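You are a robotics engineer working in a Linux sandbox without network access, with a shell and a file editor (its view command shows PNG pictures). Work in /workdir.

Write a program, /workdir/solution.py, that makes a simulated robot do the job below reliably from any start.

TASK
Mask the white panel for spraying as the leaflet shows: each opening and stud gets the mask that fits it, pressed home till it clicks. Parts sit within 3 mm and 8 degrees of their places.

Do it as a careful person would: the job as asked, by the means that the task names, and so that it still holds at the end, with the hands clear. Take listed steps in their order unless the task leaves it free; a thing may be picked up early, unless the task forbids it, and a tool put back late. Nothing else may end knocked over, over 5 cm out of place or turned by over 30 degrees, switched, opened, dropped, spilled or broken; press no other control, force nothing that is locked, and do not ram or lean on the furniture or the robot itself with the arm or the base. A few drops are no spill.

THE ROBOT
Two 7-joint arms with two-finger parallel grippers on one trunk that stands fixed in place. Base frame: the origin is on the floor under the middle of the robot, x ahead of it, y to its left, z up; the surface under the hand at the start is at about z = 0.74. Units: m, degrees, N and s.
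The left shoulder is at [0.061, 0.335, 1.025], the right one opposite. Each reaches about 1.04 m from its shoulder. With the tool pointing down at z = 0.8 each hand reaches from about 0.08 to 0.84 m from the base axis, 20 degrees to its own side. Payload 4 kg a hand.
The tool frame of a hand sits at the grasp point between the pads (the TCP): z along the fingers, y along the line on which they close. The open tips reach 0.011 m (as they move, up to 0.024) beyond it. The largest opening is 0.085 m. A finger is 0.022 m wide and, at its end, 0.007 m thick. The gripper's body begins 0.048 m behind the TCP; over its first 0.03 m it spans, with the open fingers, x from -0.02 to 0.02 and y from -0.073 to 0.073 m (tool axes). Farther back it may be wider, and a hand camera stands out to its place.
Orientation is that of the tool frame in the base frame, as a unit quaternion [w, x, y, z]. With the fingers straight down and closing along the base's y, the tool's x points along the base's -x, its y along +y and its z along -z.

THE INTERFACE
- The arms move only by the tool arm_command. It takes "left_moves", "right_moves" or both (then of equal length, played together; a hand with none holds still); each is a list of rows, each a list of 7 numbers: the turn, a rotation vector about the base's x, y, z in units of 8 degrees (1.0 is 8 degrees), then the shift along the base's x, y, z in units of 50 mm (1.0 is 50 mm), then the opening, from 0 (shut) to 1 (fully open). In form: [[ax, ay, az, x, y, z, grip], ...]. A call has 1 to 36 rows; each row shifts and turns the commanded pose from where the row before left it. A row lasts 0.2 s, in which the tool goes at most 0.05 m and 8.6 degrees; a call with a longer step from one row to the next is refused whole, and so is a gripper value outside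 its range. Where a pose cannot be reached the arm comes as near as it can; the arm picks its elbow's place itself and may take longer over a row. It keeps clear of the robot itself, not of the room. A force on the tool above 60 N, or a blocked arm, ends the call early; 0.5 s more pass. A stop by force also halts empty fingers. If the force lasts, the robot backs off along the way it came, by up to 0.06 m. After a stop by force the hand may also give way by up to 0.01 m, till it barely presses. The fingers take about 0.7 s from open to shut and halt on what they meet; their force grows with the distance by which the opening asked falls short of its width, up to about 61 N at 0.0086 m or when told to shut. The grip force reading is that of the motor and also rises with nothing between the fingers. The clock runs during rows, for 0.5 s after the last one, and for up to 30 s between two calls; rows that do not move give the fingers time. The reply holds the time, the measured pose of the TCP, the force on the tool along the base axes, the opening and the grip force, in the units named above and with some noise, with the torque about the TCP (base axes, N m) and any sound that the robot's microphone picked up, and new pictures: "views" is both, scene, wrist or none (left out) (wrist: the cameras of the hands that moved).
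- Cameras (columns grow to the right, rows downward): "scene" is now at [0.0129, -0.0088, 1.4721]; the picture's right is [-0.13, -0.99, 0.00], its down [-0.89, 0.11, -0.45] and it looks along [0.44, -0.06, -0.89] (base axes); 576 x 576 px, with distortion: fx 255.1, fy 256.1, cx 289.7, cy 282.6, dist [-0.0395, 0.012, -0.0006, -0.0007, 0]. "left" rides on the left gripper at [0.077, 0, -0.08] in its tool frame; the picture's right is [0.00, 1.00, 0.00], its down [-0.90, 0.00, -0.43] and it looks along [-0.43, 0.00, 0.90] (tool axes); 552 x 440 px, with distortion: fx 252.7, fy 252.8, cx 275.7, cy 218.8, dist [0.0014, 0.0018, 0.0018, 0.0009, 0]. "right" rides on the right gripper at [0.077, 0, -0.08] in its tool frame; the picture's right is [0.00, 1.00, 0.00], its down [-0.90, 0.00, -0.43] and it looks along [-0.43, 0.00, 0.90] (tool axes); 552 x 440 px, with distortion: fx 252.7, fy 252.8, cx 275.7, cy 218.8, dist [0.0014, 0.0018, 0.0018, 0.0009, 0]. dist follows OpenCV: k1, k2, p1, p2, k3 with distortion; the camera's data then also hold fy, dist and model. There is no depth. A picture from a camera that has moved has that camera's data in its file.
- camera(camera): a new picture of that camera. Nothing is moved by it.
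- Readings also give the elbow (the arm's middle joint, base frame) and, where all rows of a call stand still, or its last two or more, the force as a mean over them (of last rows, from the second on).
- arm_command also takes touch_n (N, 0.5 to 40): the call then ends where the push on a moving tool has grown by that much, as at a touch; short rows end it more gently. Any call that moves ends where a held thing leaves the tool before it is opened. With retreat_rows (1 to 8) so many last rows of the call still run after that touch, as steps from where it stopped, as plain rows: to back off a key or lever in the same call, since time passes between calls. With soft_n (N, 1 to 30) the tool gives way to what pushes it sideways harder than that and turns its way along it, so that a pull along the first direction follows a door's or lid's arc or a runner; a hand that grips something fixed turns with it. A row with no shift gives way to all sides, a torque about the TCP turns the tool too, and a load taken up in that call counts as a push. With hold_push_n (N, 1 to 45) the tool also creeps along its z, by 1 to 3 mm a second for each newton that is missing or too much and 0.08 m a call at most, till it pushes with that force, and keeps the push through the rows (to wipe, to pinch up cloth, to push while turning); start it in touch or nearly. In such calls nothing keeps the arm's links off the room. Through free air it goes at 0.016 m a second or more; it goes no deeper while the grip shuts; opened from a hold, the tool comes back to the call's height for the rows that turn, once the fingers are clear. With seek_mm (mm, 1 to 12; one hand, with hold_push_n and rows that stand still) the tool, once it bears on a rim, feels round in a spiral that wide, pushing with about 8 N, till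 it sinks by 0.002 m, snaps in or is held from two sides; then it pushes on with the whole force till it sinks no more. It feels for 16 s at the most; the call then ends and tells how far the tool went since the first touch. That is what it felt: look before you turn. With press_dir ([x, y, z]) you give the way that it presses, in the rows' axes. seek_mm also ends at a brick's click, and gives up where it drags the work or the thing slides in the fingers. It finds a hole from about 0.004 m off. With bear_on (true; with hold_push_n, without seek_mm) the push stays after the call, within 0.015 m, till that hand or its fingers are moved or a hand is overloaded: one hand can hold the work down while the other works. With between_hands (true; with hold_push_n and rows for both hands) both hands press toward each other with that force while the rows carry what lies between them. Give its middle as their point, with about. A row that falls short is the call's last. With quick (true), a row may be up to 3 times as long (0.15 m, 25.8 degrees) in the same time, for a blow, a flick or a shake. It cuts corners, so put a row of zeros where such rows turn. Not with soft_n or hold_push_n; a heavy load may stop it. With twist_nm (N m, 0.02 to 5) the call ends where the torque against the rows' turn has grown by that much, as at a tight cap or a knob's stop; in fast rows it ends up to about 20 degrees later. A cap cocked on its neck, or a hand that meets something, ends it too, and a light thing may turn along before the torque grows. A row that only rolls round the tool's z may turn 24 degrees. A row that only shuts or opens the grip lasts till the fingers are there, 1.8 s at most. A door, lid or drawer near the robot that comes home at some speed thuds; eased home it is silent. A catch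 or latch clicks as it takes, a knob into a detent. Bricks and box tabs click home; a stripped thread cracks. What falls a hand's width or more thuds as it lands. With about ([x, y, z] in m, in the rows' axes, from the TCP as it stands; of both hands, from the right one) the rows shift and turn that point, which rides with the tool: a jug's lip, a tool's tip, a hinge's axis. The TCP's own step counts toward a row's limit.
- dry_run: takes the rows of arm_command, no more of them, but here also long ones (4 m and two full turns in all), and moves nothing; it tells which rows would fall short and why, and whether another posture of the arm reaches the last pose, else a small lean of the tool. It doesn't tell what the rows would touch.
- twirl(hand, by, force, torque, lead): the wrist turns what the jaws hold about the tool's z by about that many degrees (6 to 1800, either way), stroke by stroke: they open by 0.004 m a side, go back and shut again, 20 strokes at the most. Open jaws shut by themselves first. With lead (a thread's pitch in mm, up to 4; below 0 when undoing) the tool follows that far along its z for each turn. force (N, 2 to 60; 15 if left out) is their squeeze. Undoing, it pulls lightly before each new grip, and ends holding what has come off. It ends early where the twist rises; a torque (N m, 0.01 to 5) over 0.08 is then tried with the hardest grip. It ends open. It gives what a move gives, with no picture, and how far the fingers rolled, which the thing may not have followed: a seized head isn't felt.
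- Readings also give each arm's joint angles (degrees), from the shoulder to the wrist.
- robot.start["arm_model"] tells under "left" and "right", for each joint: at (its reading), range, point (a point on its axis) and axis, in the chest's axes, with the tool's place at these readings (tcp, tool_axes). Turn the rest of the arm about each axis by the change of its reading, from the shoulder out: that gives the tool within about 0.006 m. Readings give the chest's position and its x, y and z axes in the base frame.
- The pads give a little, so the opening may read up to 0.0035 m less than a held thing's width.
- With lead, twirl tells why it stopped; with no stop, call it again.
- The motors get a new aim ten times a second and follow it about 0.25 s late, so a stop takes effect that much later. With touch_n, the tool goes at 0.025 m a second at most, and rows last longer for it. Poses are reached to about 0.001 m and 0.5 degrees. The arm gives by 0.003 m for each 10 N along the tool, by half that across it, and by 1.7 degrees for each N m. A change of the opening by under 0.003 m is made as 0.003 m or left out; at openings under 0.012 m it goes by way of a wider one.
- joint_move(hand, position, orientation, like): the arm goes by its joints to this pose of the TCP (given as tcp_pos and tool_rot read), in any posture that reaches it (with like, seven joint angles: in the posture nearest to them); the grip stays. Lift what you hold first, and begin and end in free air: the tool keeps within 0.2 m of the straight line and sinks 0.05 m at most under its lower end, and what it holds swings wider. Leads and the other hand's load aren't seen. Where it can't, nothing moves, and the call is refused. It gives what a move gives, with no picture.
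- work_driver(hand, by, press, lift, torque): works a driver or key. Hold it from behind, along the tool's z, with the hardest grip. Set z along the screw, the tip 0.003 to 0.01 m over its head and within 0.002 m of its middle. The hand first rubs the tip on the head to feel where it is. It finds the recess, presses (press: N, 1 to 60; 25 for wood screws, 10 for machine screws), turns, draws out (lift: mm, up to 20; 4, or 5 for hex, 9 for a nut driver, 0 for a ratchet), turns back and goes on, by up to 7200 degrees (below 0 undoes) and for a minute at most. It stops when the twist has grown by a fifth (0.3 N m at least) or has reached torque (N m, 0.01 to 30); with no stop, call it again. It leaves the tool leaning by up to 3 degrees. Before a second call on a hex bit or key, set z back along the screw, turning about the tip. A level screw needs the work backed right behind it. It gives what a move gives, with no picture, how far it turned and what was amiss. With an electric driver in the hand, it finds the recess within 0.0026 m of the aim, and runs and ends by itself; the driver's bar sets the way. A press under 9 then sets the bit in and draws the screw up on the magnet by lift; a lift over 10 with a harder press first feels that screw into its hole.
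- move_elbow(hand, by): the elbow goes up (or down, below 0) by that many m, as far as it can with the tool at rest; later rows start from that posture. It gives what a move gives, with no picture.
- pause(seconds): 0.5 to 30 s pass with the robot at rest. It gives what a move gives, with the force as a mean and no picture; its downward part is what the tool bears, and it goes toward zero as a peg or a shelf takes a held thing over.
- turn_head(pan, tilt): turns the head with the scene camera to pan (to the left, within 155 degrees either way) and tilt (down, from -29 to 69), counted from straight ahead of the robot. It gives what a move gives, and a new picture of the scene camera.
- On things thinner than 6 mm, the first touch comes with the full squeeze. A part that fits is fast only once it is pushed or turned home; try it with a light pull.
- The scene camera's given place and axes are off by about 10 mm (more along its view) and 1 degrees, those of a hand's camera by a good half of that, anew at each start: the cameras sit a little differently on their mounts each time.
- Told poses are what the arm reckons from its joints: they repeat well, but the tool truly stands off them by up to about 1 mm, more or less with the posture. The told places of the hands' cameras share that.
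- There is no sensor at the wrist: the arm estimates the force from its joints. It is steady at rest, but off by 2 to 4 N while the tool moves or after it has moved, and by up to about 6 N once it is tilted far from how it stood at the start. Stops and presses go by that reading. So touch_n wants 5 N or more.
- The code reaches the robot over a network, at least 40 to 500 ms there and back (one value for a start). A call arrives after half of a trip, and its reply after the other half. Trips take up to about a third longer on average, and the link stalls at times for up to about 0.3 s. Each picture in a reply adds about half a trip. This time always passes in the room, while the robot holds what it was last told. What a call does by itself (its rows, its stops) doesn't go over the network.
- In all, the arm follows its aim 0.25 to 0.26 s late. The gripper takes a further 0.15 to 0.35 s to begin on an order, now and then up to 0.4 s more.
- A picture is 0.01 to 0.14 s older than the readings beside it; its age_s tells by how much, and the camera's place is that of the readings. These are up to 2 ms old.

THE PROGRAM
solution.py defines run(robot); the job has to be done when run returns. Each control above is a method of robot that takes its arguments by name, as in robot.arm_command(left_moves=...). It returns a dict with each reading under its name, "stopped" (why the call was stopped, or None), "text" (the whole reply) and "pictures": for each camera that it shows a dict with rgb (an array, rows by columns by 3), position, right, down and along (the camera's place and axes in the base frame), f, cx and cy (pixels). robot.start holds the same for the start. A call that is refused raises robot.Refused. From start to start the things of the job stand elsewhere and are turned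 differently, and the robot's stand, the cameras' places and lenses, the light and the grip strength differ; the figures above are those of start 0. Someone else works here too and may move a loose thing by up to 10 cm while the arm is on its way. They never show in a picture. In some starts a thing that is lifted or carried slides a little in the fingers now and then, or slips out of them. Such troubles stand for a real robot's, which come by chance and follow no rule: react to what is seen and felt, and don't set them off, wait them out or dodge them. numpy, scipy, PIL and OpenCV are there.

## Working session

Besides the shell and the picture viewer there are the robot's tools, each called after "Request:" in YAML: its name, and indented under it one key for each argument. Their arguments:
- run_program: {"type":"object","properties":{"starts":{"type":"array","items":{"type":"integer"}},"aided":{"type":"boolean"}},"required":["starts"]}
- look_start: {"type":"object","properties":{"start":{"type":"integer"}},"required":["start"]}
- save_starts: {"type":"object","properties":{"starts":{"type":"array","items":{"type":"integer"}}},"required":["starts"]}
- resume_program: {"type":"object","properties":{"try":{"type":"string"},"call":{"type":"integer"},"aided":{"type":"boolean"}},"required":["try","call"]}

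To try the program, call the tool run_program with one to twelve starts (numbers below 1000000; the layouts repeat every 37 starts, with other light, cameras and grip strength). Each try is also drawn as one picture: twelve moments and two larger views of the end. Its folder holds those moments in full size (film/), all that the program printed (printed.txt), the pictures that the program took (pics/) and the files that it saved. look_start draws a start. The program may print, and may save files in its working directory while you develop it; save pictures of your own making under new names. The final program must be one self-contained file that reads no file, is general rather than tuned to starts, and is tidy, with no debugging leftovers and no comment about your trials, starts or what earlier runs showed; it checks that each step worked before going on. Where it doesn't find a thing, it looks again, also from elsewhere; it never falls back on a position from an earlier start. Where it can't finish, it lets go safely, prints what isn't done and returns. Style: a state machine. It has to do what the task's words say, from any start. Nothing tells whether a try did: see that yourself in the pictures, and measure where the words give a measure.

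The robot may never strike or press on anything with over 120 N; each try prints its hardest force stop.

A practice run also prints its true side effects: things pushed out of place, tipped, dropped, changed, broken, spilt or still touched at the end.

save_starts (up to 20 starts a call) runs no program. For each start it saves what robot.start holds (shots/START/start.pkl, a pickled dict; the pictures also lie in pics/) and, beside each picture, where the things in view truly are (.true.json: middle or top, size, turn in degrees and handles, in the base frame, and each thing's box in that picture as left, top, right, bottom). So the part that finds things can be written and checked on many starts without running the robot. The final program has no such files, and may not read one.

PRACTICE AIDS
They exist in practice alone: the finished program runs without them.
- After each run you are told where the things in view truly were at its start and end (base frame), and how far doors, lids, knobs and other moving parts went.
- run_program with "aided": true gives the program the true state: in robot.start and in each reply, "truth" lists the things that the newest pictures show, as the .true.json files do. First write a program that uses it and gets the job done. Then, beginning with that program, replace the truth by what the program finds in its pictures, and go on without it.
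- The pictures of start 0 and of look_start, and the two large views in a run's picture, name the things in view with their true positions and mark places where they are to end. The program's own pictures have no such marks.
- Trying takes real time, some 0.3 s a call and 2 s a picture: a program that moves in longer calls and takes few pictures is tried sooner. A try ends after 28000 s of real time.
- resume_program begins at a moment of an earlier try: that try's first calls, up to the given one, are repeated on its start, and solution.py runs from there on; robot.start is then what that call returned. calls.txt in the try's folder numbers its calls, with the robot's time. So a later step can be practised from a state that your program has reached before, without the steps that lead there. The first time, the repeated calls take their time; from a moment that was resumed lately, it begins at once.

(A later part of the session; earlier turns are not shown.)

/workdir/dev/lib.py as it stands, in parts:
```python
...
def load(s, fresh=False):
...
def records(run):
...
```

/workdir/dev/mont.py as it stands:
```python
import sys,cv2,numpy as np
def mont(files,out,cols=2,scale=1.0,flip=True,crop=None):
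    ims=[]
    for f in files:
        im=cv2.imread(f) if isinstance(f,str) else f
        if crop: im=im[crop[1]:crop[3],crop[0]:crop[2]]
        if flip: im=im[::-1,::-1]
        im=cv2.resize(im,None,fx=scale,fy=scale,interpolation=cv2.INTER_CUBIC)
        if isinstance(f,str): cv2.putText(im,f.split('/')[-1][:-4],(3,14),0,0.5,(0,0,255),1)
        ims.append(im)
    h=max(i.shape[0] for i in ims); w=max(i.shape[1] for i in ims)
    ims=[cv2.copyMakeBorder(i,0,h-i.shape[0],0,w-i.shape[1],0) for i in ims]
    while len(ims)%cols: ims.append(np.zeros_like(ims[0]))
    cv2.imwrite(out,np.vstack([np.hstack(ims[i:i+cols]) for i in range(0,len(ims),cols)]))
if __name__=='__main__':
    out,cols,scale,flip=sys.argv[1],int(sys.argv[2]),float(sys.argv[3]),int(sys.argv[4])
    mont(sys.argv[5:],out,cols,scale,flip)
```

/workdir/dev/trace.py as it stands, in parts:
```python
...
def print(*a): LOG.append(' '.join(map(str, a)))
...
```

```bash
cd /workdir; python3 dev/odd.py 025
```

```text
== 025_start15 END calls 600 sim 1228 real 1085 seated 13
[0 0s] LOCATE 
    found b0.95 p0.90 p0.90 g0.93 b0.84 b0.84 y0.86 y0.86 y0.87 r0.85 r0.87 r0.87 r0.87 panel [676.  -99.5]
[81 164s] PICK purple [-55 295  11] tilt 112 left cost 1.4 lean 0 pitch 112 w 31 gap 4.0 MOVE 
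[93 194s] PICK purple [-120   90    7] tilt 96 left cost 1.9 lean 4 pitch 100 w 31 gap 4.0 
pick: the slot mask is not where it was
[95 197s] RECOVER 
[98 202s] SURVEY 
    found p0.91 g0.94 b0.84 b0.84 y0.86 y0.87 y0.88 r0.85 r0.86 r0.87 r0.86 panel [676.  -99.5]
[160 329s] SEAT right open 15.2 pitch 0
    UNFLIP left [ 86.  11. 120. 123. 169. -64. -10.]
[226 475s] PICK blue [95 57  9] tilt 100 right cost 5.1 lean 16 pitch 116 w 18 gap 2.5 MOVE 
    stopped: stopped in row 2 (right hand): the held thing left the tool; the commanded pose is now the measured one
pick: the fingers missed the medium plug
[234 492s] RECOVER 
[236 495s] SURVEY 
    found b0.87 y0.87 y0.87 y0.88 r0.86 r0.87 r0.88 r0.89 panel [676.  -99.5]
[374 780s] HAND_OVER right open 9.9 pitch 90
hand over: the second hand missed the cap
[384 800s] RECOVER right open 9.9 pitch 98
[396 820s] SEAT left open 10.3 pitch 20
    press 8:13.3[-0.1,-0.6] 9(-4,4) o12.3 | 8:13.5[1.0,-0.5] 9(-3,2) o12.3 | 8:1.1[-1.2,0.2] 9(-4,3) o12.3 | 22:-0.3[0.0,0.3] 25(-6,5) o12.3* | 3:-0.3[0.3,0.1] 5(-1,1) o12.3*
[440 902s] SEAT left open 12.1 pitch 0
seat: the small plug doesn't show between the fingers
[444 912s] RECOVER left open 12.1 pitch 0
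    UNFLIP right [ 38.  -7.  54. 122. -20.  -5.  25.]
[450 936s] SEAT left open 12.1 pitch 0
seat: no clear way for the arms
[451 942s] RECOVER left open 12.1 pitch 0
[487 1015s] SEAT right open 11.7 pitch 0
seat: the small plug doesn't show between the fingers
[490 1022s] RECOVER right open 11.7 pitch 0
[540 1122s] PICK red [-88   0   7] tilt 92 right cost 1.2 lean 0 pitch 92 w 34 gap 4.0 MOVE 
pick: the small plug is not where it was
[542 1127s] RECOVER 
[544 1130s] SURVEY 
    found r0.89 panel [676.  -99.5]
forces 34 22 34 34 22 22 22 22 22 34 22 22 22 | moves 3
== 025_start16 END calls 489 sim 905 real 806 seated 13
[0 0s] LOCATE 
    found b0.92 p0.90 p0.90 g0.94 b0.90 b0.89 y0.89 y0.88 y0.78 r0.85 r0.88 r0.82 r0.83 panel [725.9  -0.6]
[113 204s] SEAT right open 22.1 pitch 9
    UNFLIP right [-103.   20. -100.  120.   23.   55.  172.]
[239 436s] HAND_OVER left open 10.4 pitch 90
[266 478s] PICK yellow [-174 -175    7] tilt 90 right cost 1.7 lean 0 pitch 90 w 13 gap 4.0 hollow 0.46
    UNFLIP left [ 49.  -9.  63. 123. -16. -13.  24.]
forces 22 22 34 34 34 22 22 34 22 22 22 22 22 | moves 2
== 025_start18 END calls 533 sim 1123 real 970 seated 13
[0 0s] LOCATE 
    found b0.93 p0.88 p0.90 g0.94 b0.88 b0.86 y0.86 y0.87 y0.88 r0.85 r0.87 r0.85 r0.85 panel [625.5   0.3]
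[79 164s] PICK purple [-177  180    7] tilt 96 left cost 1.9 lean 4 pitch 100 w 31 gap 4.0 
    UNFLIP left [ 40.  -7.  55. 123.  -5. -13.  11.]
[341 719s] PICK red [-98 -54   7] tilt 92 right cost 0.4 lean 0 pitch 92 w 14 gap 4.0 MOVE 
    text: right hand out of reach, approached as far as the arm can: row 3 (row 3: the arm would meet the other arm; short by 0.004 m and 0.0 degrees)
    UNFLIP right [ 40.  -7.  56. 123. -16.  -5.  21.]
[389 826s] PICK red [-73 295   7] tilt 92 left cost 1.0 lean 0 pitch 92 w 34 gap 4.0 MOVE 
    UNFLIP right [ -54.   -2.  -32.  121.  106.  -85. -105.]
[425 914s] SEAT left open 11.5 pitch 0
    stopped: stopped in row 14 (left hand): the held thing left the tool; the commanded pose is now the measured one
     heard: thud
seat: stopped in row 14 (left hand): the held thing left the tool; the commanded pose is now the measured one
[426 918s] RECOVER left open 0.0 pitch 0
[428 920s] SURVEY 
    found r0.87 r0.84 panel [625.5   0.3]
[464 987s] SEAT left open 11.5 pitch 0
seat: the small plug doesn't show between the fingers
[468 998s] RECOVER left open 11.5 pitch 0
forces 34 22 34 22 22 22 22 22 22 22 22 22 22 | moves 3
== 025_start19 END calls 671 sim 1342 real 1229 seated 13
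[0 0s] LOCATE 
    found b0.97 p0.91 p0.91 g0.93 b0.90 b0.81 y0.89 y0.89 y0.86 r0.86 r0.86 r0.87 r0.86 panel [575.3 -50.1]
[77 147s] PICK purple [ 88 285   8] tilt 96 left cost 1.0 lean 0 pitch 96 w 37 gap 4.0 MOVE 
    UNFLIP left [ 59. -14.  68. 123. -69.  -8. 122.]
[112 227s] SEAT right open 11.2 pitch 0
    text: left hand out of reach, approached as far as the arm can: row 30 (row 30: the arm would meet the robot's body; short by 0.018 m and 5.0 degrees)
[118 251s] SEAT right open 11.2 pitch 1
[142 299s] SEAT right open 15.0 pitch 2
[216 443s] HAND_OVER right open 20.1 pitch 85
[235 490s] PICK blue [-140   10   11] tilt 90 right cost 1.2 lean 0 pitch 90 w 21 gap 4.0 
[244 506s] HAND_OVER right open 19.7 pitch 90
    stopped: stopped in row 6 (right hand): the held thing left the tool; the commanded pose is now the measured one
hand over: stopped in row 6 (right hand): the held thing left the tool; the commanded pose is now the measured one
[245 508s] RECOVER right open 0.0 pitch 90
[247 510s] SURVEY 
    found b0.89 y0.89 y0.89 y0.89 r0.86 r0.87 r0.86 r0.85 panel [575.3 -50.1]
[379 750s] PICK yellow [-120   50    7] tilt 90 right cost 1.3 lean 0 pitch 90 w 13 gap 4.0 hollow 0.32
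    hollow -1.61
[381 753s] PICK yellow [-117   50    7] tilt 90 right cost 1.3 lean 0 pitch 90 w 13 gap 4.0 hollow 1.29
[399 787s] SEAT left open 9.2 pitch 0
seat: the cap doesn't show between the fingers
[403 802s] RECOVER left open 9.2 pitch 0
[405 806s] SEAT left open 9.2 pitch 0
seat: the cap doesn't show between the fingers
[409 818s] RECOVER left open 9.2 pitch 0
[412 823s] SEAT left open 9.2 pitch 0
seat: the cap doesn't show between the fingers
[415 826s] RECOVER left open 9.2 pitch 0
[418 831s] SEAT left open 9.2 pitch 0
seat: the cap doesn't show between the fingers
[422 842s] RECOVER left open 9.2 pitch 0
[432 874s] PICK yellow [-135   14    7] tilt 90 right cost 1.3 lean 0 pitch 90 w 13 gap 4.0 hollow 4.07
    UNFLIP right [ 57. -13.  67. 123.  14.  63.  -3.]
    text: right hand out of reach, approached as far as the arm can: row 8 (row 8: joint 1 at its end (1 is at the shoulder); short by 0.005 m and 0.0 degrees)
pick: the fingers missed the cap
[446 911s] RECOVER 
    UNFLIP right [ 40.  -8.  56. 123.   7.  62.  14.]
[454 936s] SURVEY 
    found y0.88 r0.87 r0.87 r0.87 r0.86 panel [575.3 -50.1]
[520 1060s] HAND_OVER left open 13.6 pitch 91
forces 22 34 34 34 22 22 22 22 22 22 22 22 22 | moves 7
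== 025_start4 END calls 546 sim 995 real 920 seated 13
[0 0s] LOCATE 
    found b0.94 p0.92 p0.88 g0.94 b0.91 b0.89 y0.89 y0.91 y0.91 r0.87 r0.85 r0.86 r0.86 panel [725.1 -49.8]
[187 344s] HAND_OVER right open 20.0 pitch 80
    stopped: stopped in row 7 (right hand): the held thing left the tool; the commanded pose is now the measured one
hand over: stopped in row 7 (right hand): the held thing left the tool; the commanded pose is now the measured one
[188 346s] RECOVER right open 0.0 pitch 80
[190 348s] SURVEY 
    found b0.89 y0.89 y0.91 y0.91 r0.83 r0.86 r0.86 r0.87 panel [725.1 -49.8]
[242 430s] PICK yellow [-179 -279    7] tilt 90 right cost 2.2 lean 0 pitch 90 w 13 gap 4.0 hollow 0.53
    stopped: stopped in row 6 (right hand): the held thing left the tool; the commanded pose is now the measured one
pick: the cap slipped as it was lifted
[250 447s] RECOVER right open 4.3 pitch 90
[252 449s] SURVEY 
    found y0.85 y0.91 y0.90 r0.83 r0.86 r0.86 r0.86 panel [725.1 -49.8]
[319 560s] PICK yellow [-126   32    7] tilt 90 left cost 1.3 lean 0 pitch 90 w 13 gap 4.0 hollow 4.60
[454 815s] SEAT left open 11.5 pitch 0
seat: the small plug doesn't show between the fingers
[457 822s] RECOVER left open 11.5 pitch 0
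forces 34 22 22 34 22 22 22 34 22 22 22 22 22 | moves 3
== 025_start8 END calls 509 sim 990 real 912 seated 13
[0 0s] LOCATE 
    found b0.94 p0.91 p0.90 g0.95 b0.89 b0.89 y0.90 y0.89 y0.87 r0.85 r0.86 r0.85 r0.84 panel [625.5   0.1]
[123 243s] PICK green [  31 -295   19] tilt 12 right cost 0.2 lean 12 pitch 0 w 17 gap 4.0 
    UNFLIP right [ 64. -17.  70. 123. -41. -14.  97.]
[182 366s] PICK blue [-138 -303   10] tilt 100 right cost 3.4 lean 15 pitch 100 w 21 gap 4.0 
    UNFLIP right [ 57. -13.  67. 123. -63. -11.  72.]
[409 799s] PICK red [-26 158   7] tilt 92 left cost 1.2 lean 0 pitch 92 w 34 gap 4.0 MOVE 
    text: right hand out of reach, approached as far as the arm can: row 4 (row 4: the arm would meet the robot's body; short by 0.017 m and 0.0 degrees)
    UNFLIP right [ 69. -21.  71. 123. -73. -22.  84.]
forces 34 34 34 22 22 22 34 22 22 8 22 22 34 | moves 5
```

View /workdir/runs/025_start16/film.png

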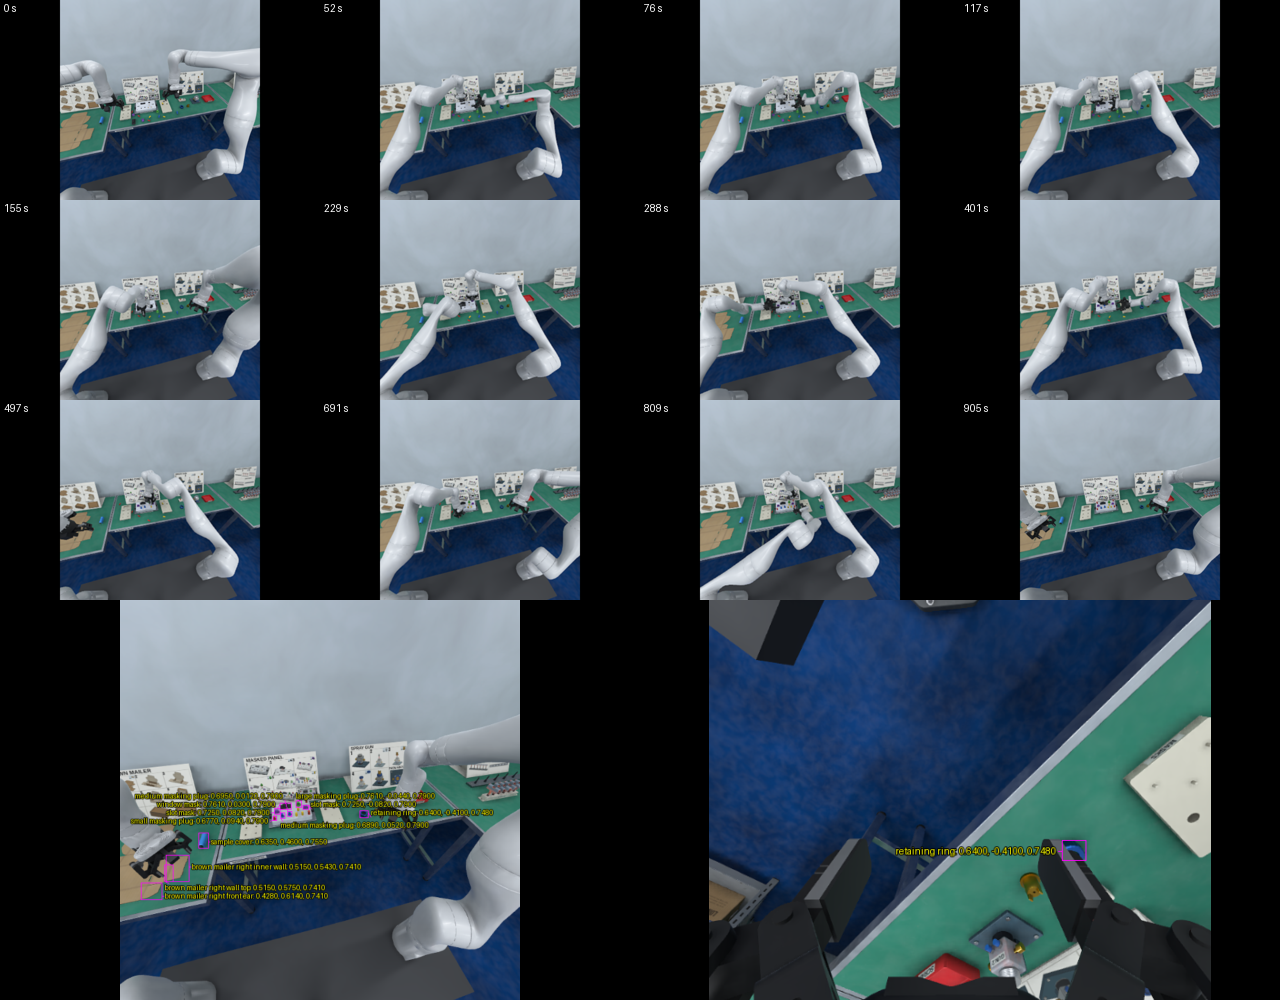

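```bash
cd /workdir; cat dev/lib.py dev/v1.py; python3 - <<'E'
import pickle
R=pickle.load(open('/workdir/runs/025_start16/records.pkl','rb'))
r=R[-1]; print(r['state'])
for o in r['truth']: 
    if 'mask' in o['name']: print(o['name'], [round(x,4) for x in o['centre']], o.get('tilt'))
E
grep -n -A8 "^\[399\|^\[381\|^\[39[0-9]\|^\[40[0-9]\|^\[41[0-9]" runs/025_start19/log.txt | cut -c1-170 | head -90
```

```text
"""offline helpers: executes the src files into this namespace and loads surveys"""
import sys, os, pickle, glob, time, json
sys.path.insert(0, '/workdir/dev')
for f in sorted(glob.glob('/workdir/src/*.py')):
    exec(compile(open(f).read(), f, 'exec'))
from mont import mont
np.set_printoptions(precision=4, suppress=True, linewidth=170)
START = pickle.load(open('/workdir/shots/0/start.pkl', 'rb'))
def mkview(d, hand):
    T = d['told']
    v = View(dict(rgb=d['rgb'], right=T[:3, 0], down=T[:3, 1], along=T[:3, 2], position=T[:3, 3], f=d['focal'][0], fy=d['focal'][1], cx=d['centre'][0], cy=d['centre'][1], dist=d['dist']), hand, [])
    v.tool = d['tool']; v.grippers = d.get('grippers') or [(d['tool'], hand_boxes(d['opening']))]
    return v
SURV = {int(p.split('start')[1].split('/')[0]): p for p in sorted(glob.glob('/workdir/runs/00[89]_start*/survey.pkl'))}
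def load(s, fresh=False):
    d = pickle.load(open(SURV[s], 'rb'))
    hands = {n: Hand(n, START) for n in ('left', 'right')}
    views = [mkview(v, hands[v['hand']]) for v in d['views']]
    c = f'/tmp/cal{s}.pkl'
    for i in range(0, 10): views[i].grippers = views[i].grippers[:1] + views[i ^ 1].grippers[:1]
    if os.path.exists(c) and not fresh:
        panel, hands['left'].mount_error, hands['right'].mount_error = pickle.load(open(c, 'rb'))
    else:
        score, panel = max((spot_panel(v) for v in views[:2]), key=lambda s: s[0])
        panel, used = calibrate(views, panel, list(hands.values()))
        pickle.dump((panel, hands['left'].mount_error, hands['right'].mount_error), open(c, 'wb'))
    for i in range(0, 10): views[i].grippers = views[i].grippers[:1] + views[i ^ 1].grippers[:1]
    balance([v for i, v in enumerate(views) if i not in (4, 5, 6, 7)], panel)
    src = d['truth'] or [json.load(open(f)) for f in glob.glob(f'/workdir/shots/{s}/pics/*.true.json')]
    for v in views:
        register(v, panel, BENCH_MARKS, 2 * ARM_SLACK, (3, 1.5)); v.doubt = 0.8 * MM
    return views, panel, hands, src
def things(src):
    out = []
    for t in src:
        if t is None: continue
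        for o in (t['things'] if isinstance(t, dict) else t):
            if 'centre' in o and not any(q['name'] == o['name'] and norm(np.subtract(q['centre'], o['centre'])) < 0.004 for q in out): out.append(o)
    return out
def load_log(path):
    hands = {n: Hand(n, START) for n in ('left', 'right')}
    views = []
    for t, r in pickle.load(open(path, 'rb')):
        for h, p in r['pictures'].items():
            if h == 'scene': continue
            if h + '_tcp_pos' in r: hands[h].read(r)
            views.append(View(p, hands[h], hands.values())); views[-1].tag = t
    return views, hands
def load4():
    views, hands = load_log('/workdir/runs/004_start2/log.pkl'); x = np.load('/workdir/dev/x4.npy')
    hands['right'].mount_error, hands['left'].mount_error = nudge(x[:6]), nudge(x[6:12])
    balance(views[:24], flat_pose(*x[12:16]))
    return views, flat_pose(*x[12:16]), hands
def wire(im, v, T, box, s=1, col=(0, 0, 255), off=(0, 0)):
    c = np.array(list(itertools.product(*np.array(box).reshape(2, 3).T)))
    for i in range(8):
        for j in range(i):
            if bin(i ^ j).count('1') == 1:
                P = carry(T, np.linspace(c[i], c[j], 8))
                if ((P - v.eye) @ v.camera[:3, 2]).min() < 0.02: continue
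                uv = (v.project(P) - off + 0.5) * s - 0.5
                cv2.polylines(im, [np.round(uv * 8).astype(np.int32)], False, col, 1, cv2.LINE_AA, 3)
def zoom(v, centre, half, s):
    u = np.round(v.project(centre) - half).astype(int)
    im = cv2.warpAffine(v.rgb[..., ::-1].copy(), np.array([[s, 0, (0.5 - u[0]) * s - 0.5], [0, s, (0.5 - u[1]) * s - 0.5]], float), (int(2 * half * s),) * 2, flags=cv2.INTER_CUBIC)
    return im, u

def overlay(m, S, size=280, pad=0.006):
    ims = []
    for s in S:
        half = max(8, int(s.scale * (m.kind.radius + pad))); z = size / half / 2
        im, u = zoom(s.view, m.middle, half, z)
        for p in m.kind.pieces:
            uv = (s.view.project(carry(m.pose, p)) - u + 0.5) * z - 0.5
            cv2.polylines(im, [cv2.convexHull(np.round(uv * 8).astype(np.int32))], True, (255, 255, 255), 1, cv2.LINE_AA, 3)
        pts, _ = crossings(s.share, grown(s.known, -1))
        for q in ((pts + s.corner - u + 0.5) * z - 0.5): cv2.circle(im, tuple(np.round(q).astype(int)), 1, (255, 255, 0), -1)
        for q in ((np.argwhere(~s.known)[:, ::-1] + s.corner - u + 0.5) * z - 0.5)[::2]: cv2.circle(im, tuple(np.round(q).astype(int)), 0, (0, 0, 255), -1)
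        ims.append(im)
    return ims
class FakeRobot:
    start = START
def scene(s):
    views, panel, hands, t = load(s)
    c = f'/tmp/scene{s}.pkl'; b = Bench(); b.set_up(panel)
    if os.path.exists(c):
        lf, ms, cl = pickle.load(open(c, 'rb')); b.set_up(panel, lf); b.clutter = cl
        for k, T, sc, ho in ms: m = Mask(KINDS[k], T, sc); m.hollow = ho; b.loose.append(m)
    else:
        lf = b.find_leaflet(views); b.set_up(panel, lf); b.find_masks(views)
        pickle.dump((lf, [(KINDS.index(m.kind), m.pose, m.score, m.hollow) for m in b.loose], b.clutter), open(c, 'wb'))
    return Rig(FakeRobot, b), views
def records(run):
    out = []
    for r in pickle.load(open(sorted(glob.glob(f'/workdir/runs/{run}*/records.pkl'), key=len)[0], 'rb')):
        vs = []
        for d in r['views']:
            h = Hand(d['hand'], START); h.mount_error, h.white, h.pose = d['mount'], d['white'], d['tool']
            v = mkview(d, h); v.local, v.doubt = d['local'], d['doubt']; vs.append(v)
        r['views'] = vs; out.append(r)
    return out
def bench_of(r):
    d = r['bench']; b = Bench(); b.set_up(d['panel'], d['leaflet']); b.clutter = d['clutter']
    for k, T, flat in d['loose']: m = Mask(KINDS[k], T); m.flat = flat; b.loose.append(m)
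    for k, i, T in d['seated']: b.seated[KINDS[k], i] = Mask(KINDS[k], T)
    return b
def big(v, centre, half_m=0.03, size=560, gamma=0.7):
    half = int(half_m * v.focal[0] / ((centre - v.eye) @ v.camera[:3, 2])); z = size / half / 2
    im, u = zoom(v, centre, half, z)
    return np.clip((im / 255.) ** gamma * 255, 0, 255).astype(np.uint8), u, z
def draw(im, u, z, v, m, col=(255, 255, 255)):
    for p in m.kind.pieces:
        uv = (v.project(carry(m.pose, p)) - u + 0.5) * z - 0.5
        cv2.polylines(im, [cv2.convexHull(np.round(uv * 8).astype(np.int32))], True, col, 1, cv2.LINE_AA, 3)
_scene = scene
RECS = {7: '012_start7', 9: '012_start9', 11: '012_start11', 12: '012_start12', 13: '012_start13', 17: '012_start17'}
def scene(s):
    if s in SURV: return _scene(s)
    R = records(RECS[s]); hands = {n: Hand(n, START) for n in ('left', 'right')}
    views = [v for r in R for v in r['views']]
    for v in views:
        h = hands[v.hand.name]; h.mount_error, h.white = v.hand.mount_error, v.hand.white; v.hand = h
    c = f'/tmp/scene{s}.pkl'; b = Bench()
    if os.path.exists(c):
        panel, lf, ms, cl = pickle.load(open(c, 'rb')); b.set_up(panel, lf); b.clutter = cl
        for k, T, sc, ho in ms: m = Mask(KINDS[k], T, sc); m.hollow = ho; b.loose.append(m)
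    else:
        own = R[0]['views']; keep = [v.local for v in views]
        for v in own: v.local = np.eye(4)
        panel, _ = calibrate(own, max((spot_panel(v) for v in own[:2]), key=lambda s: s[0])[1], list(hands.values())); b.set_up(panel)
        for v in views: b.register(v); v.doubt = 0.8 * MM
        lf = b.find_leaflet(views); b.set_up(panel, lf); b.find_masks(views)
        pickle.dump((panel, lf, [(KINDS.index(m.kind), m.pose, m.score, m.hollow) for m in b.loose], b.clutter), open(c, 'wb'))
    return Rig(FakeRobot, b), views
import sys; sys.path.insert(0,'dev')
from lib import *
R=records(sys.argv[1]); calls=list(map(int,sys.argv[2:])); ims=[]
for r in R:
    if r['call'] in calls:
        if r['load']:
            n,k,T=r['load']; own=[v for v in r['views'] if v.hand.name==n][0]; m=Mask(KINDS[k],own.tool@T)
        else: m=Mask(KINDS[r['mask'][0]],r['mask'][1])
        for v in r['views'][:2]:
            im,u,z=big(v,m.middle,m.kind.radius+0.015,400); draw(im,u,z,v,m); cv2.putText(im,'%d %s'%(r['call'],r['state']),(2,14),0,0.5,(0,0,255)); ims.append(im)
mont(ims,'/tmp/m.png',4,1,flip=False)
inspect
window mask [0.761, 0.03, 0.79] 0
slot mask [0.725, 0.082, 0.79] 0
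slot mask [0.725, -0.082, 0.79] 0
large masking plug [0.761, -0.044, 0.79] 0
medium masking plug [0.689, 0.052, 0.79] 0
medium masking plug [0.695, 0.012, 0.79] 0
masking cap [0.679, -0.058, 0.794] 0
masking cap [0.679, -0.024, 0.794] 0
masking cap [0.717, -0.038, 0.794] 0
small masking plug [0.677, -0.094, 0.79] 0
small masking plug [0.773, 0.094, 0.79] 0
small masking plug [0.773, -0.094, 0.79] 0
small masking plug [0.677, 0.094, 0.79] 0
163:[381 753s] PICK yellow [-117   50    7] tilt 90 right cost 1.3 lean 0 pitch 90 w 13 gap 4.0 hollow 1.29
164-    reg 79 [-1.6 -0.7 -1.  -2.6  1.9 -0.2]
165-    fit 0.93 d [-1.1 -0.3 -0. ] 0.2deg terr [ 0.5 -0.3  0.2] 0
166-    hollow 1.53
167-[389 771s] HAND_OVER right open 9.2 pitch 90
168-    fit 0.79 d [-0.  -0.3  1.1] 0.7deg terr [ 0.3  0.9 -0.2] 1
169-    fit 0.79 d [-0.  -0.1  0.9] 1.2deg terr [ 0.3  1.2 -0.3] -0
170:[399 787s] SEAT left open 9.2 pitch 0
171-    reg 144 [-0.2 -0.5 -0.4 -2.6 -0.4 -1.1]
172-    reg 125 [-1.3  0.5  0.3 -4.1  3.   0.8]
173-seat: the cap doesn't show between the fingers
174:[403 802s] RECOVER left open 9.2 pitch 0
175:[405 806s] SEAT left open 9.2 pitch 0
176-    reg 134 [-0.5 -0.4 -0.3 -1.1  0.1 -0.1]
177-    reg 122 [ 0.3 -0.4 -0.1 -0.3 -2.1  2.7]
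178-seat: the cap doesn't show between the fingers
179:[409 818s] RECOVER left open 9.2 pitch 0
180:[412 823s] SEAT left open 9.2 pitch 0
181-    reg 147 [-0.5 -0.4 -0.4 -1.6 -0.1 -0.5]
182-    reg 156 [-0.3  0.1  0.8 -1.2 -1.7  3.6]
183-    fit 0.25 d [13.5  7.4  5.9] 0.3deg terr [ 1.4 -0.1 -0.7] -19
184-    fit 0.29 d [13.2  7.2  5.7] 4.8deg terr [ 1.1 -0.3 -0.9] -14
185-    fit 0.03 d [13.1  7.2  8.7] 4.6deg terr [ 0.9 -0.4 -3.9] -14
186-    fit 0.00 d [13.2  7.2  5.8] 2.2deg terr [-0.4 -1.2 -0.3] 3
187-    fit 0.05 d [13.1  7.2  4.2] 4.0deg terr [ 2.5  0.5 -2.2] -3
188-    fit 0.00 d [12.9  7.1  8. ] 0.9deg terr [-2.  -2.1  0.1] 22
--
191:[415 826s] RECOVER left open 9.2 pitch 0
192:[418 831s] SEAT left open 9.2 pitch 0
193-    reg 148 [-0.5 -0.4 -0.4 -1.6 -0.  -0.7]
194-    reg 172 [-1.4 -0.3  0.7 -1.9 -1.2  2.1]
195-seat: the cap doesn't show between the fingers
196-[422 842s] RECOVER left open 9.2 pitch 0
197-[424 845s] SET_DOWN left open 9.2 pitch 0
198-[429 864s] PICK yellow [-130   10    7] tilt 90 right cost 1.3 lean 0 pitch 90 w 13 gap 4.0 hollow 2.82
199-    reg 83 [-1.3 -0.   0.1 -0.  -2.  -0.4]
200-    fit 0.93 d [-4.8  4.   0. ] 7.9deg terr [ 0.7 -0.5  0.2] 0
```

```bash
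cd /workdir; cat src/e_* src/f_*
```

```text
# ---------------------------------------------------------------- the masks

class Kind:
    """A sort of mask, made of convex pieces that are given as sections (z, radius) or (z, half x, half y) in mm.

    Its z axis runs from the nose to the handle, with z = 0 where it comes to rest on the panel.
    """

    def __init__(self, name, colour, pieces, places, oval=(1, 1)):
        self.name, self.colour = name, colour
        self.round = len(pieces[0][0]) == 2
        self.sections = [np.array([(s[0], s[1], s[-1]) for s in piece]) * MM for piece in pieces]
        self.foot, self.top = self.sections[0][0, 0], self.sections[-1][-1, 0]
        self.middle = Z * (self.foot + self.top) / 2
        self.places = [pose(turn(Z, 90), (x * MM, y * MM, 0)) for x, y in places]
        a = np.linspace(0, 2 * np.pi, 24, endpoint=False)
        circle = np.column_stack([np.cos(a), np.sin(a)])
        square = circle / abs(circle).max(1, keepdims=True)
        self.pieces = [self.rings(piece, circle * oval if self.round else square[3::6]) for piece in self.sections]
        levels = np.vstack([np.linspace(a, b, 2 + int((b[0] - a[0]) / (3 * MM)))
                            for piece in self.sections for a, b in zip(piece, piece[1:])])
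        self.outline = self.rings(levels, circle[::2] if self.round else square)
        self.radius = float(np.linalg.norm(self.outline - self.middle, axis=1).max())
        self.facets = ConvexHull(self.outline - self.middle).equations
        self.boxes = np.array([(piece.min(0), piece.max(0)) for piece in self.pieces])
        self.twists = (0,) if self.round else (0, 90)
        self.rolls = [pose(turn(Z, roll)) for roll in range(0, 360, 15 if self.round else 180)]

    @staticmethod
    def rings(sections, shape):
        return np.vstack([np.column_stack([shape * (hx, hy), np.full(len(shape), z)]) for z, hx, hy in sections])

    def laid_flat(self, R):
        """The orientation in which the mask comes to lie when it is let go at R on level ground."""
        for _ in range(2):
            under = self.facets[np.argmax(self.facets[:, :3] @ -R[2] / -self.facets[:, 3]), :3]
            R = swing(R @ under, -Z) @ R
        return R

    def squared(self, T, across):
        """The same pose; a round mask is rolled until its y axis is as near as can be to a direction."""
        x = np.cross(across, T[:3, 2])
        return pose(axes(T[:3, 2], x), T[:3, 3]) if self.round and norm(x) > 0.05 else T


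def plug(nose, flange, handle):
    return (((-9, nose - 1.7), (-4.6, nose - 0.3), (0, nose)), ((0, flange), (3, flange)),
            ((3, handle), (21, handle)), ((21, handle + 0.5), (24, handle + 0.5)))


def cover(x, y, handle):
    return (((-7.3, x - 1.9, y - 1.5), (-3.7, x - 0.2, y - 0.2), (0, x, y)),
            ((0, x + 3.5, y + 3.5), (2.5, x + 3.5, y + 3.5)), ((2.5, handle, 5.6), (22.7, handle, 5.6)))


STUDS, CAP_SHAPE = ((-8, -38), (-46, -24), (-46, -58)), (((0, 6.45), (20.3, 6.45), (23.7, 4.7)),)
KINDS = (Kind('window mask', 'black', cover(28, 14, 15.3), [(36, 30)]),
         Kind('slot mask', 'purple', cover(12, 4.4, 11), [(0, 82), (0, -82)]),
         Kind('large plug', 'green', plug(12, 15.5, 8.2), [(36, -44)]),
         Kind('medium plug', 'blue', plug(7.1, 10.6, 6.2), [(-30, 12), (-36, 52)]),
         Kind('cap', 'yellow', CAP_SHAPE, STUDS),
         Kind('small plug', 'red', plug(3.7, 7.2, 6.1), [(48, 94), (48, -94), (-48, 94), (-48, -94)]))
WINDOW, CAP = KINDS[0], KINDS[4]
STUD = Kind('stud', 'yellow', (((0, 3), (13.5, 3)),), STUDS)


def carrying_grip(kind):
    """The opening to ask for; a cap is hollow rubber and gets half the squeeze."""
    return 6 * MM if kind is CAP else 0.0


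def as_held(kind, opening):
    """The shape between the fingers, in which a cap turns oval."""
    if kind is not CAP:
        return kind
    flat = min(1, (opening + 0.3 * MM) / (2 * CAP.sections[0][0, 1]))
    return Kind(CAP.name, CAP.colour, CAP_SHAPE, STUDS, (1.6 - 0.6 * flat, flat))


class Mask:
    """One mask with its pose: in the base frame, or in the tool frame while a hand holds it."""

    def __init__(self, kind, T, score=1.0):
        self.kind, self.pose, self.score = kind, T, score
        self.flat, self.hollow = False, 0.0

    @property
    def middle(self):
        return carry(self.pose, self.kind.middle)

    @property
    def axis(self):
        return self.pose[:3, 2]

    def turn_over(self):
        self.pose = self.pose @ pose(turn(Y, 180), 2 * self.kind.middle)
        self.hollow = -self.hollow


# ---------------------------------------------------------------- fitting a mask to its silhouettes

def matte(rgb, mask, coloured):
    """The share of each pixel that a mask covers, by unmixing the colours on both sides of its border."""
    def nearby(region):
        weight = region.astype(np.float32)
        total = cv2.GaussianBlur(weight, (0, 0), 1.2)[..., None]
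        return cv2.GaussianBlur(rgb * weight[..., None], (0, 0), 1.2) / (total + 1e-9), total[..., 0] > 0.01

    core, halo = grown(mask, -1), grown(mask, 2)
    (fore, has_fore), (back, has_back) = nearby(core), nearby(~halo)
    contrast = fore - back
    probe = contrast - 0.7 * coloured * contrast.mean(2, keepdims=True)
    share = ((rgb - back) * probe).sum(2) / ((contrast * probe).sum(2) + 1e-6)
    return np.where(halo & ~core & has_fore & has_back, np.clip(share, 0, 1), mask).astype(np.float32)


def crossings(share, known):
    """Where the share passes one half between known pixels, with the directions in which it falls."""
    fall = -np.stack(np.gradient(cv2.GaussianBlur(share, (0, 0), 1))[::-1], -1)
    points, normals = [np.zeros((0, 2))], [np.zeros((0, 2))]
    for dx, dy in ((1, 0), (0, 1)):
        here, there = np.s_[:share.shape[0] - dy, :share.shape[1] - dx], np.s_[dy:, dx:]
        a, b = share[here], share[there]
        rows, cols = np.nonzero(((a > 0.5) != (b > 0.5)) & known[here] & known[there])
        u = (0.5 - a[rows, cols]) / (b[rows, cols] - a[rows, cols])
        points.append(np.column_stack([cols + u * dx, rows + u * dy]))
        normals.append(fall[rows, cols] + fall[rows + dy, cols + dx])
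    normals = np.vstack(normals)
    return np.vstack(points), normals / (np.linalg.norm(normals, axis=1, keepdims=True) + 1e-9)


class Sighting:
    """What one view shows of a kind's colour around a place: its region, its contour, and what is hidden."""

    def __init__(self, view, kind, place, radius, bench, others=()):
        self.view, self.kind, self.ground = view, kind, bench.ground
        ball = view.project(place + radius * np.vstack([view.camera[:3, :2].T, -view.camera[:3, :2].T]))
        self.corner = np.clip(ball.min(0) - 3, 0, view.size).astype(int)
        x1, y1 = np.clip(ball.max(0) + 4, 0, view.size).astype(int)
        window = np.s_[self.corner[1]:y1, self.corner[0]:x1]
        colour = view.shows(kind.colour)[window]
        self.distance = norm(place - view.eye)
        self.scale = view.focal[0] / max((place - view.eye) @ view.camera[:3, 2], 0.02)
        self.usable = min(colour.shape) > 8 and angle(place - view.eye, view.camera[:3, 2]) < 60
        if not self.usable:
            return
        pixels = np.indices(colour.shape)[::-1].reshape(2, -1).T + self.corner
        rays = view.rays(pixels)
        fixed = view.to_solids(rays, bench.fixtures, place, radius)
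        ground = min(self.ground.at(place), place[2])
        hidden = (fixed < self.distance + 3 * MM) & (view.eye[2] + fixed * rays[:, 2] > ground + 3 * MM)
        hidden |= view.to_solids(rays, view.grippers, place, radius) < self.distance + (1 if kind is WINDOW else 0.012)
        if kind is WINDOW:
            hidden |= np.isfinite(view.to_solids(rays, bench.dark_holes(), place, radius))
        hidden = (hidden | ~view.inside(pixels, 1)).reshape(colour.shape)
        for other in KINDS[1:]:
            if other.colour != kind.colour:
                hidden |= grown(grown(view.shows(other.colour)[window], -1), 1)
        for mask in others:
            hidden |= self.render(mask.pose, mask.kind, colour.shape) > 0.5
        self.known = ~grown(hidden, 1)
        colour = binary_fill_holes(grown(grown(colour, -1), 2) & colour)
        self.share = matte((view.rgb[window] / view.hand.white).astype(np.float32), colour, kind is not WINDOW)
        points, self.normals = crossings(self.share, grown(self.known, -1))
        self.contour = view.flatten(points + self.corner) if len(points) else points

    def in_sight(self, points):
        pixels = self.view.project(points) - self.corner
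        return map_coordinates(self.known, [pixels[..., 1], pixels[..., 0]], order=0)

    def above_ground(self, T, piece):
        """A piece's corners, with those that are sunk in a hole brought up to its rim."""
        points = carry(T, piece)
        points[:, 2] = np.maximum(points[:, 2], self.ground.at(points, -3))
        return points

    def render(self, T, kind, shape, slip=0):
        image = np.zeros(np.multiply(shape, 3), np.uint8)
        for piece in kind.pieces:
            uv = (self.view.project(self.above_ground(T, piece)) + slip - self.corner) * 3 + 1
            cv2.fillConvexPoly(image, cv2.convexHull(np.round(uv * 4).astype(np.int32)), 255, shift=2)
        return cv2.resize(image, shape[::-1], interpolation=cv2.INTER_AREA) / 255

    def compare(self, T, slip):
        """Areas (m²) of the silhouette at T: in sight, lacking the colour, and with the colour just outside it."""
        model = self.render(T, self.kind, self.share.shape, slip)
        band = grown(model > 0.5, max(2, int(round(3 * MM * self.scale)))) & self.known
        miss = (model - self.share)[band]
        return np.array([model[band].sum(), miss[miss > 0].sum(), -miss[miss < 0].sum()]) / self.scale ** 2

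    def equations(self, T, slip):
        """The contour's distances (pixels) from the silhouette, and their slopes by shift, turn and slip."""
        camera, q = self.view.camera, self.contour - slip / self.view.focal
        best, i = np.full(len(q), np.inf), np.arange(len(q))
        normals, touch = np.zeros((len(q), 2)), np.zeros((len(q), 3))
        for piece in self.kind.pieces:
            points = carry(inverse(camera), self.above_ground(T, piece))
            flat = points[:, :2] / points[:, 2:]
            a = cv2.convexHull(flat.astype(np.float32), returnPoints=False)[:, 0]
            b = np.roll(a, -1)
            edge = flat[b] - flat[a]
            length = np.hypot(*edge.T) + 1e-12
            n = edge[:, ::-1] * (1, -1) / length[:, None]
            outside = q @ n.T - (flat[a] * n).sum(1)
            k = outside.argmax(1)
            nearer = outside[i, k] < best
            u = np.clip(((q - flat[a[k]]) * edge[k]).sum(1) / length[k] ** 2, 0, 1)[:, None]
            best[nearer], normals[nearer] = outside[i, k][nearer], n[k][nearer]
            touch[nearer] = ((1 - u) * points[a[k]] + u * points[b[k]])[nearer]
        focal = self.view.focal[0]
        pull = np.column_stack([normals, -(normals * q).sum(1)]) * focal / touch[:, 2:] @ camera[:3, :3].T
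        lever = carry(camera, touch) - carry(T, self.kind.middle)
        agree = (normals * self.normals).sum(1) > 0.2
        return best[agree] * focal, np.hstack([pull, np.cross(lever, pull), normals])[agree]


def spread(frame, shifts, degrees):
    """The weights of a guess that is good to so many m along, and degrees about, the axes of a frame."""
    weights = np.zeros((6, 6))
    weights[:3, :3] = frame @ np.diag(np.broadcast_to(shifts, 3) ** -2.0) @ frame.T
    weights[3:, 3:] = frame @ np.diag(np.radians(np.broadcast_to(degrees, 3)) ** -2.0) @ frame.T
    return weights


LOOSE = spread(np.eye(3), 15 * MM, 40)
LYING_FLAT = spread(np.eye(3), 15 * MM, (0.1, 0.1, 40))


def resting(kind, T, floor):
    """How far the mask floats over the floor, and how that changes by shift and turn."""
    points = carry(T, kind.outline)
    gaps = points[:, 2] - floor(points)
    share = np.exp((gaps.min() - gaps) / (0.4 * MM))
    lever = share @ points / share.sum() - carry(T, kind.middle)
    return gaps.min(), np.concatenate([Z, np.cross(lever, Z)])


def align(kind, T, sightings, floor=None, weights=LOOSE, reaches=(4, 4, 3, 2, 1.5, 1, 0.7, 0.5, 0.5)):
    """Moves a guessed pose until the silhouettes lie on the contours; points beyond reach (mm) count little.

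    Each picture may slip as far as its camera's place is in doubt. The score is 1 for an exact match.
    """
    guess, slips = Mask(kind, T), np.zeros((len(sightings), 2))
    for reach in reaches:
        middle = carry(T, kind.middle)
        H, g = np.zeros((6 + slips.size,) * 2), np.zeros(6 + slips.size)
        H[:6, :6] = weights
        g[:6] = -weights @ np.concatenate([middle - guess.middle, rotvec(T[:3, :3] @ guess.pose[:3, :3].T)])
        if floor:
            height, slope = resting(kind, T, floor)
            w = 1 / ((0.2 * MM) ** 2 + (0.1 * height) ** 2)
            H[:6, :6] += w * np.outer(slope, slope)
            g[:6] -= w * height * slope
        for i, sighting in enumerate(sightings):
            r, J = sighting.equations(T, slips[i])
            w = 0.3 / (1 + (r / max(0.7, reach * MM * sighting.scale)) ** 2) ** 2
            own, firmness = [6 + 2 * i, 7 + 2 * i], (sighting.view.doubt * sighting.scale) ** -2
            unknowns = list(range(6)) + own
            H[np.ix_(unknowns, unknowns)] += J.T @ (J * w[:, None])
            g[unknowns] += J.T @ (w * r)
            H[own, own] += firmness
            g[own] -= firmness * slips[i]
        step = np.linalg.solve(H, g)
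        R = spin(step[3:6]) @ T[:3, :3]
        T, slips = pose(R, middle + step[:3] - R @ kind.middle), slips + step[6:].reshape(-1, 2)
    seen, lacking, beside = sum((s.compare(T, slip) for s, slip in zip(sightings, slips)), np.zeros(3))
    strain = sum((norm(slip) / s.scale / (s.view.doubt + MM)) ** 2 for s, slip in zip(sightings, slips))
    if seen < 40 * MM ** 2:
        return Mask(kind, T, 0)
    afloat = min(0.1, abs(resting(kind, T, floor)[0]) / 0.05) if floor else 0
    return Mask(kind, T, 1 - (lacking + beside) / seen - 0.02 * strain / len(sightings) - afloat)


def attitudes(kind):
    """Orientations from which any of the mask's can be reached by aligning, each with a bonus if it is a usual one."""
    rolls, yaws = ((0,), (0,)) if kind.round else ((90, 0), range(0, 180, 20))
    upright = [(0.1 * (tilt == 0), turn(Z, yaw) @ turn(Y, tilt)) for tilt in (0, 180) for yaw in yaws]
    return upright + [(0.1 * (tilt == 95 and roll == rolls[0]), turn(Z, yaw) @ turn(Y, tilt) @ turn(Z, roll))
                      for tilt in (45, 95, 135) for roll in rolls for yaw in range(0, 360, 20)]


def search(kind, place, floor, sightings):
    """The best fitting mask near a place, in whatever attitude."""
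    cell, half, ground = 2 * MM, 2 * kind.radius, place[2] - 7 * MM
    ticks, corner = np.arange(0, 2 * half, cell), np.array([place[0] - half, place[1] - half, ground - half / 2])
    voxels = corner + np.stack(np.meshgrid(ticks, ticks, ticks, indexing='ij'), -1)
    votes = np.zeros(voxels.shape[:3] + (2,))
    for sighting in sightings:
        uv = (sighting.view.project(voxels) - sighting.corner).astype(np.float32).reshape(len(ticks), -1, 2)
        layers = np.dstack([sighting.share * sighting.known, sighting.known]).astype(np.float32)
        votes += cv2.remap(layers, uv, None, cv2.INTER_LINEAR).reshape(votes.shape)
    height = voxels[..., 2] - ground
    hull = ((votes[..., 0] + 0.25) / (votes[..., 1] + 0.5)) ** 2 * (height > -11 * MM)
    near = np.linalg.norm(voxels[..., :2] - place[:2], axis=-1) < 0.8 * kind.radius
    near &= (np.indices(hull.shape).sum(0) % 2 == 0) & (height > 3 * MM) & (height < 25 * MM)
    middles = voxels[near][np.argsort(-hull[near])[:300]]
    body = 0.9 * (kind.outline[::(len(kind.outline) // 50) | 1] - kind.middle)
    seeds = []
    for bonus, R in attitudes(kind):
        index = np.round((middles[:, None] + body @ R.T - corner) / cell).astype(int).clip(0, len(ticks) - 1)
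        filled = hull[index[..., 0], index[..., 1], index[..., 2]].mean(1)
        seeds.append((filled.max() + bonus, R, middles[filled.argmax()]))
    seeds.sort(key=lambda seed: -seed[0])

    def tried(R, middle, flat, **options):
        R = kind.laid_flat(R) if flat else R
        T = pose(R, middle - R @ kind.middle)
        T = shifted(T, -Z * np.clip(resting(kind, T, floor)[0], -8 * MM, 8 * MM))
        mask = align(kind, T, sightings, floor, LYING_FLAT if flat else LOOSE, **options)
        mask.flat = flat
        return mask

    def best_of(masks):
        return max(masks, key=lambda mask: mask.score + 0.02 * mask.flat)

    fits = []
    for _, R, middle in seeds[:30]:
        fits.append(tried(R, middle, False, reaches=(4, 4, 3, 2, 1.5)))
        if len(fits) >= 6 and not 0.55 < best_of(fits).score < 0.86:
            break
    best = best_of(fits)
    twists = [np.eye(3), turn(X, 180)] + ([] if kind.round else [turn(X, 90), turn(Y, 90), turn(X, -90), turn(Y, -90), turn(Z, 90)])
    return best_of([tried(best.pose[:3, :3] @ twist, best.middle, flat) for twist in twists for flat in (False, True)])


def roughness(view, cap):
    """How much the shade of a cap's top face departs from an even slope; a bore there makes it high."""
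    spots = level_grid(np.arange(-1, 1.01, 0.125), np.arange(-1, 1.01, 0.125), 1).reshape(-1, 3)
    spots = spots[np.hypot(spots[:, 0], spots[:, 1]) <= 1]
    facing = CAP.squared(cap.pose, np.cross(cap.axis, view.eye - cap.middle))
    image = cv2.GaussianBlur(view.rgb[..., :2].mean(2).astype(np.float32), (0, 0), 0.5)
    shade = np.log(view.sample(image, carry(facing, spots * (3.5 * MM, 4.2 * MM, CAP.top))[None])[0] + 8)
    return float((shade - spots @ np.linalg.lstsq(spots, shade, rcond=None)[0]).std())


def hollowness(cap, sightings):
    """Above 0 if the views show a cap's bore at its foot and its taper at its top, below 0 for the reverse."""
    turned = Mask(CAP, cap.pose)
    turned.turn_over()
    evidence = 0
    for sighting in sightings:
        weight, facing = min(1, sighting.scale * MM / 1.4) ** 4, cap.axis @ unit(sighting.view.eye - cap.middle)
        ways = [align(CAP, way.pose, [sighting], None, spread(np.eye(3), 3 * MM, (0.1, 0.1, 3)), (2, 1, 0.5, 0.5))
                for way in (cap, turned)]
        if sighting.in_sight(carry(cap.pose, CAP.outline)).mean() > 0.9:
            evidence += weight * np.clip((ways[0].score - ways[1].score) / 0.01, -1, 1)
        near = ways[int(facing < 0)]
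        if abs(facing) > 0.35 and sighting.in_sight(carry(near.pose, CAP.outline[-12:])).mean() > 0.7:
            evidence -= weight * np.sign(facing) * np.clip((roughness(sighting.view, near) - 0.052) / 0.02, -1, 1.5)
    return evidence
```

```bash
cd /workdir; python3 dev/v1.py 025_start19 389 399 405 412 && cp /tmp/m.png /tmp/m1.png; grep -A11 "^\[440 \|^\[487 " runs/025_start15/log.txt | cut -c1-150;  grep -A11 "^\[464 " runs/025_start18/log.txt | cut -c1-150; grep -A11 "^\[454 " runs/025_start4/log.txt | cut -c1-150
```

```text
[440 902s] SEAT left open 12.1 pitch 0
    reg 94 [-0.6 -0.9 -0.9 -0.9 -0.3 -0.3]
    reg 206 [-1.9  1.3 -0.7 -2.  -2.  -0.6]
seat: the small plug doesn't show between the fingers
[444 912s] RECOVER left open 12.1 pitch 0
    UNFLIP right [ 38.  -7.  54. 122. -20.  -5.  25.]
[450 936s] SEAT left open 12.1 pitch 0
seat: no clear way for the arms
[451 942s] RECOVER left open 12.1 pitch 0
[453 945s] SEAT left open 12.1 pitch 0
    reg 94 [-0.7 -0.8 -1.1 -0.8 -0.8  0.2]
    reg 140 [-2.3 -0.1  1.2 -2.7 -0.6  0.4]
--
[487 1015s] SEAT right open 11.7 pitch 0
    reg 115 [ 0.6 -0.7 -0.2 -0.2 -2.1 -1.3]
    reg 192 [ 1.8 -2.6  0.2 -2.   1.5 -0.6]
seat: the small plug doesn't show between the fingers
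[490 1022s] RECOVER right open 11.7 pitch 0
[493 1029s] SEAT right open 11.7 pitch 0
    reg 112 [ 0.7 -0.5  0.   0.1 -2.4 -0.9]
    reg 139 [ 0.  -2.7 -1.   0.2 -0.6  0.5]
    fit 0.94 d [-0.   0.6 -0.2] 2.1deg terr [0.7 0.4 0.2] 2
    press 8:1.5[0.6,0.5] 8(-2,-0) o12.1 | 22:0.4[-0.2,0.2] 22(-3,-1) o12.1* | 3:0.4[0.0,0.3] 2(-2,-0) o12.1*
    fit 0.93 d [-0.1 -0.  -0.2] 0.1deg terr [ 1.1  0.4 -0.8] 0
[506 1058s] PICK red [-170  218    7] tilt 92 left cost 1.5 lean 2 pitch 90 w 14 gap 4.0 
[464 987s] SEAT left open 11.5 pitch 0
    reg 130 [-0.3 -0.7 -1.1 -1.8  3.1  0.9]
    reg 127 [-0.8  0.3  1.5 -1.7 -1.4 -1.2]
seat: the small plug doesn't show between the fingers
[468 998s] RECOVER left open 11.5 pitch 0
[470 1001s] SEAT left open 11.5 pitch 0
    reg 132 [-0.3 -0.7 -1.1 -1.5  2.9  0.5]
    reg 138 [ 0.3  0.1  1.3 -1.8 -1.4  1.3]
    fit 0.95 d [-0.6  1.1  1.1] 2.3deg terr [1.  0.6 0.6] 1
    press 8:1.7[0.6,-0.2] 7(-2,2) o12.4 | 22:0.5[-0.3,0.2] 23(-4,5) o12.4* | 3:0.5[-0.2,0.1] 3(-2,3) o12.4*
    fit 0.91 d [-0.1  0.1 -0.8] 0.2deg terr [ 0.5  0.3 -1.3] 0
[483 1022s] PICK red [  8 152   7] tilt 92 left cost 2.9 lean 24 pitch 115 w 14 gap 2.5 MOVE 
[454 815s] SEAT left open 11.5 pitch 0
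    reg 92 [-0.1 -0.9  0.2  0.4  0.6  1.7]
    reg 193 [ 1.9 -2.5 -0.4 -0.7  0.1 -1. ]
seat: the small plug doesn't show between the fingers
[457 822s] RECOVER left open 11.5 pitch 0
[460 830s] SEAT left open 11.5 pitch 0
    reg 89 [-0.3 -0.5  0.   1.8  0.4  2.2]
    reg 143 [ 2.1 -0.9 -2.  -1.   2.1 -0.1]
    fit 0.94 d [-0.1 -0.5 -0.5] 0.2deg terr [-0.1  0.4 -0.4] -2
    press 8:0.9[0.3,0.3] 9(-4,2) o12.1 | 22:0.2[-0.4,0.3] 25(-7,4) o12.1* | 3:0.1[-0.2,0.3] 5(-4,2) o12.1*
    fit 0.93 d [ 0.   0.2 -0.1] 0.1deg terr [ 0.3  0.5 -0.9] 0
[474 856s] PICK red [-151  145    7] tilt 92 left cost 2.2 lean 2 pitch 90 w 14 gap 4.0 
```

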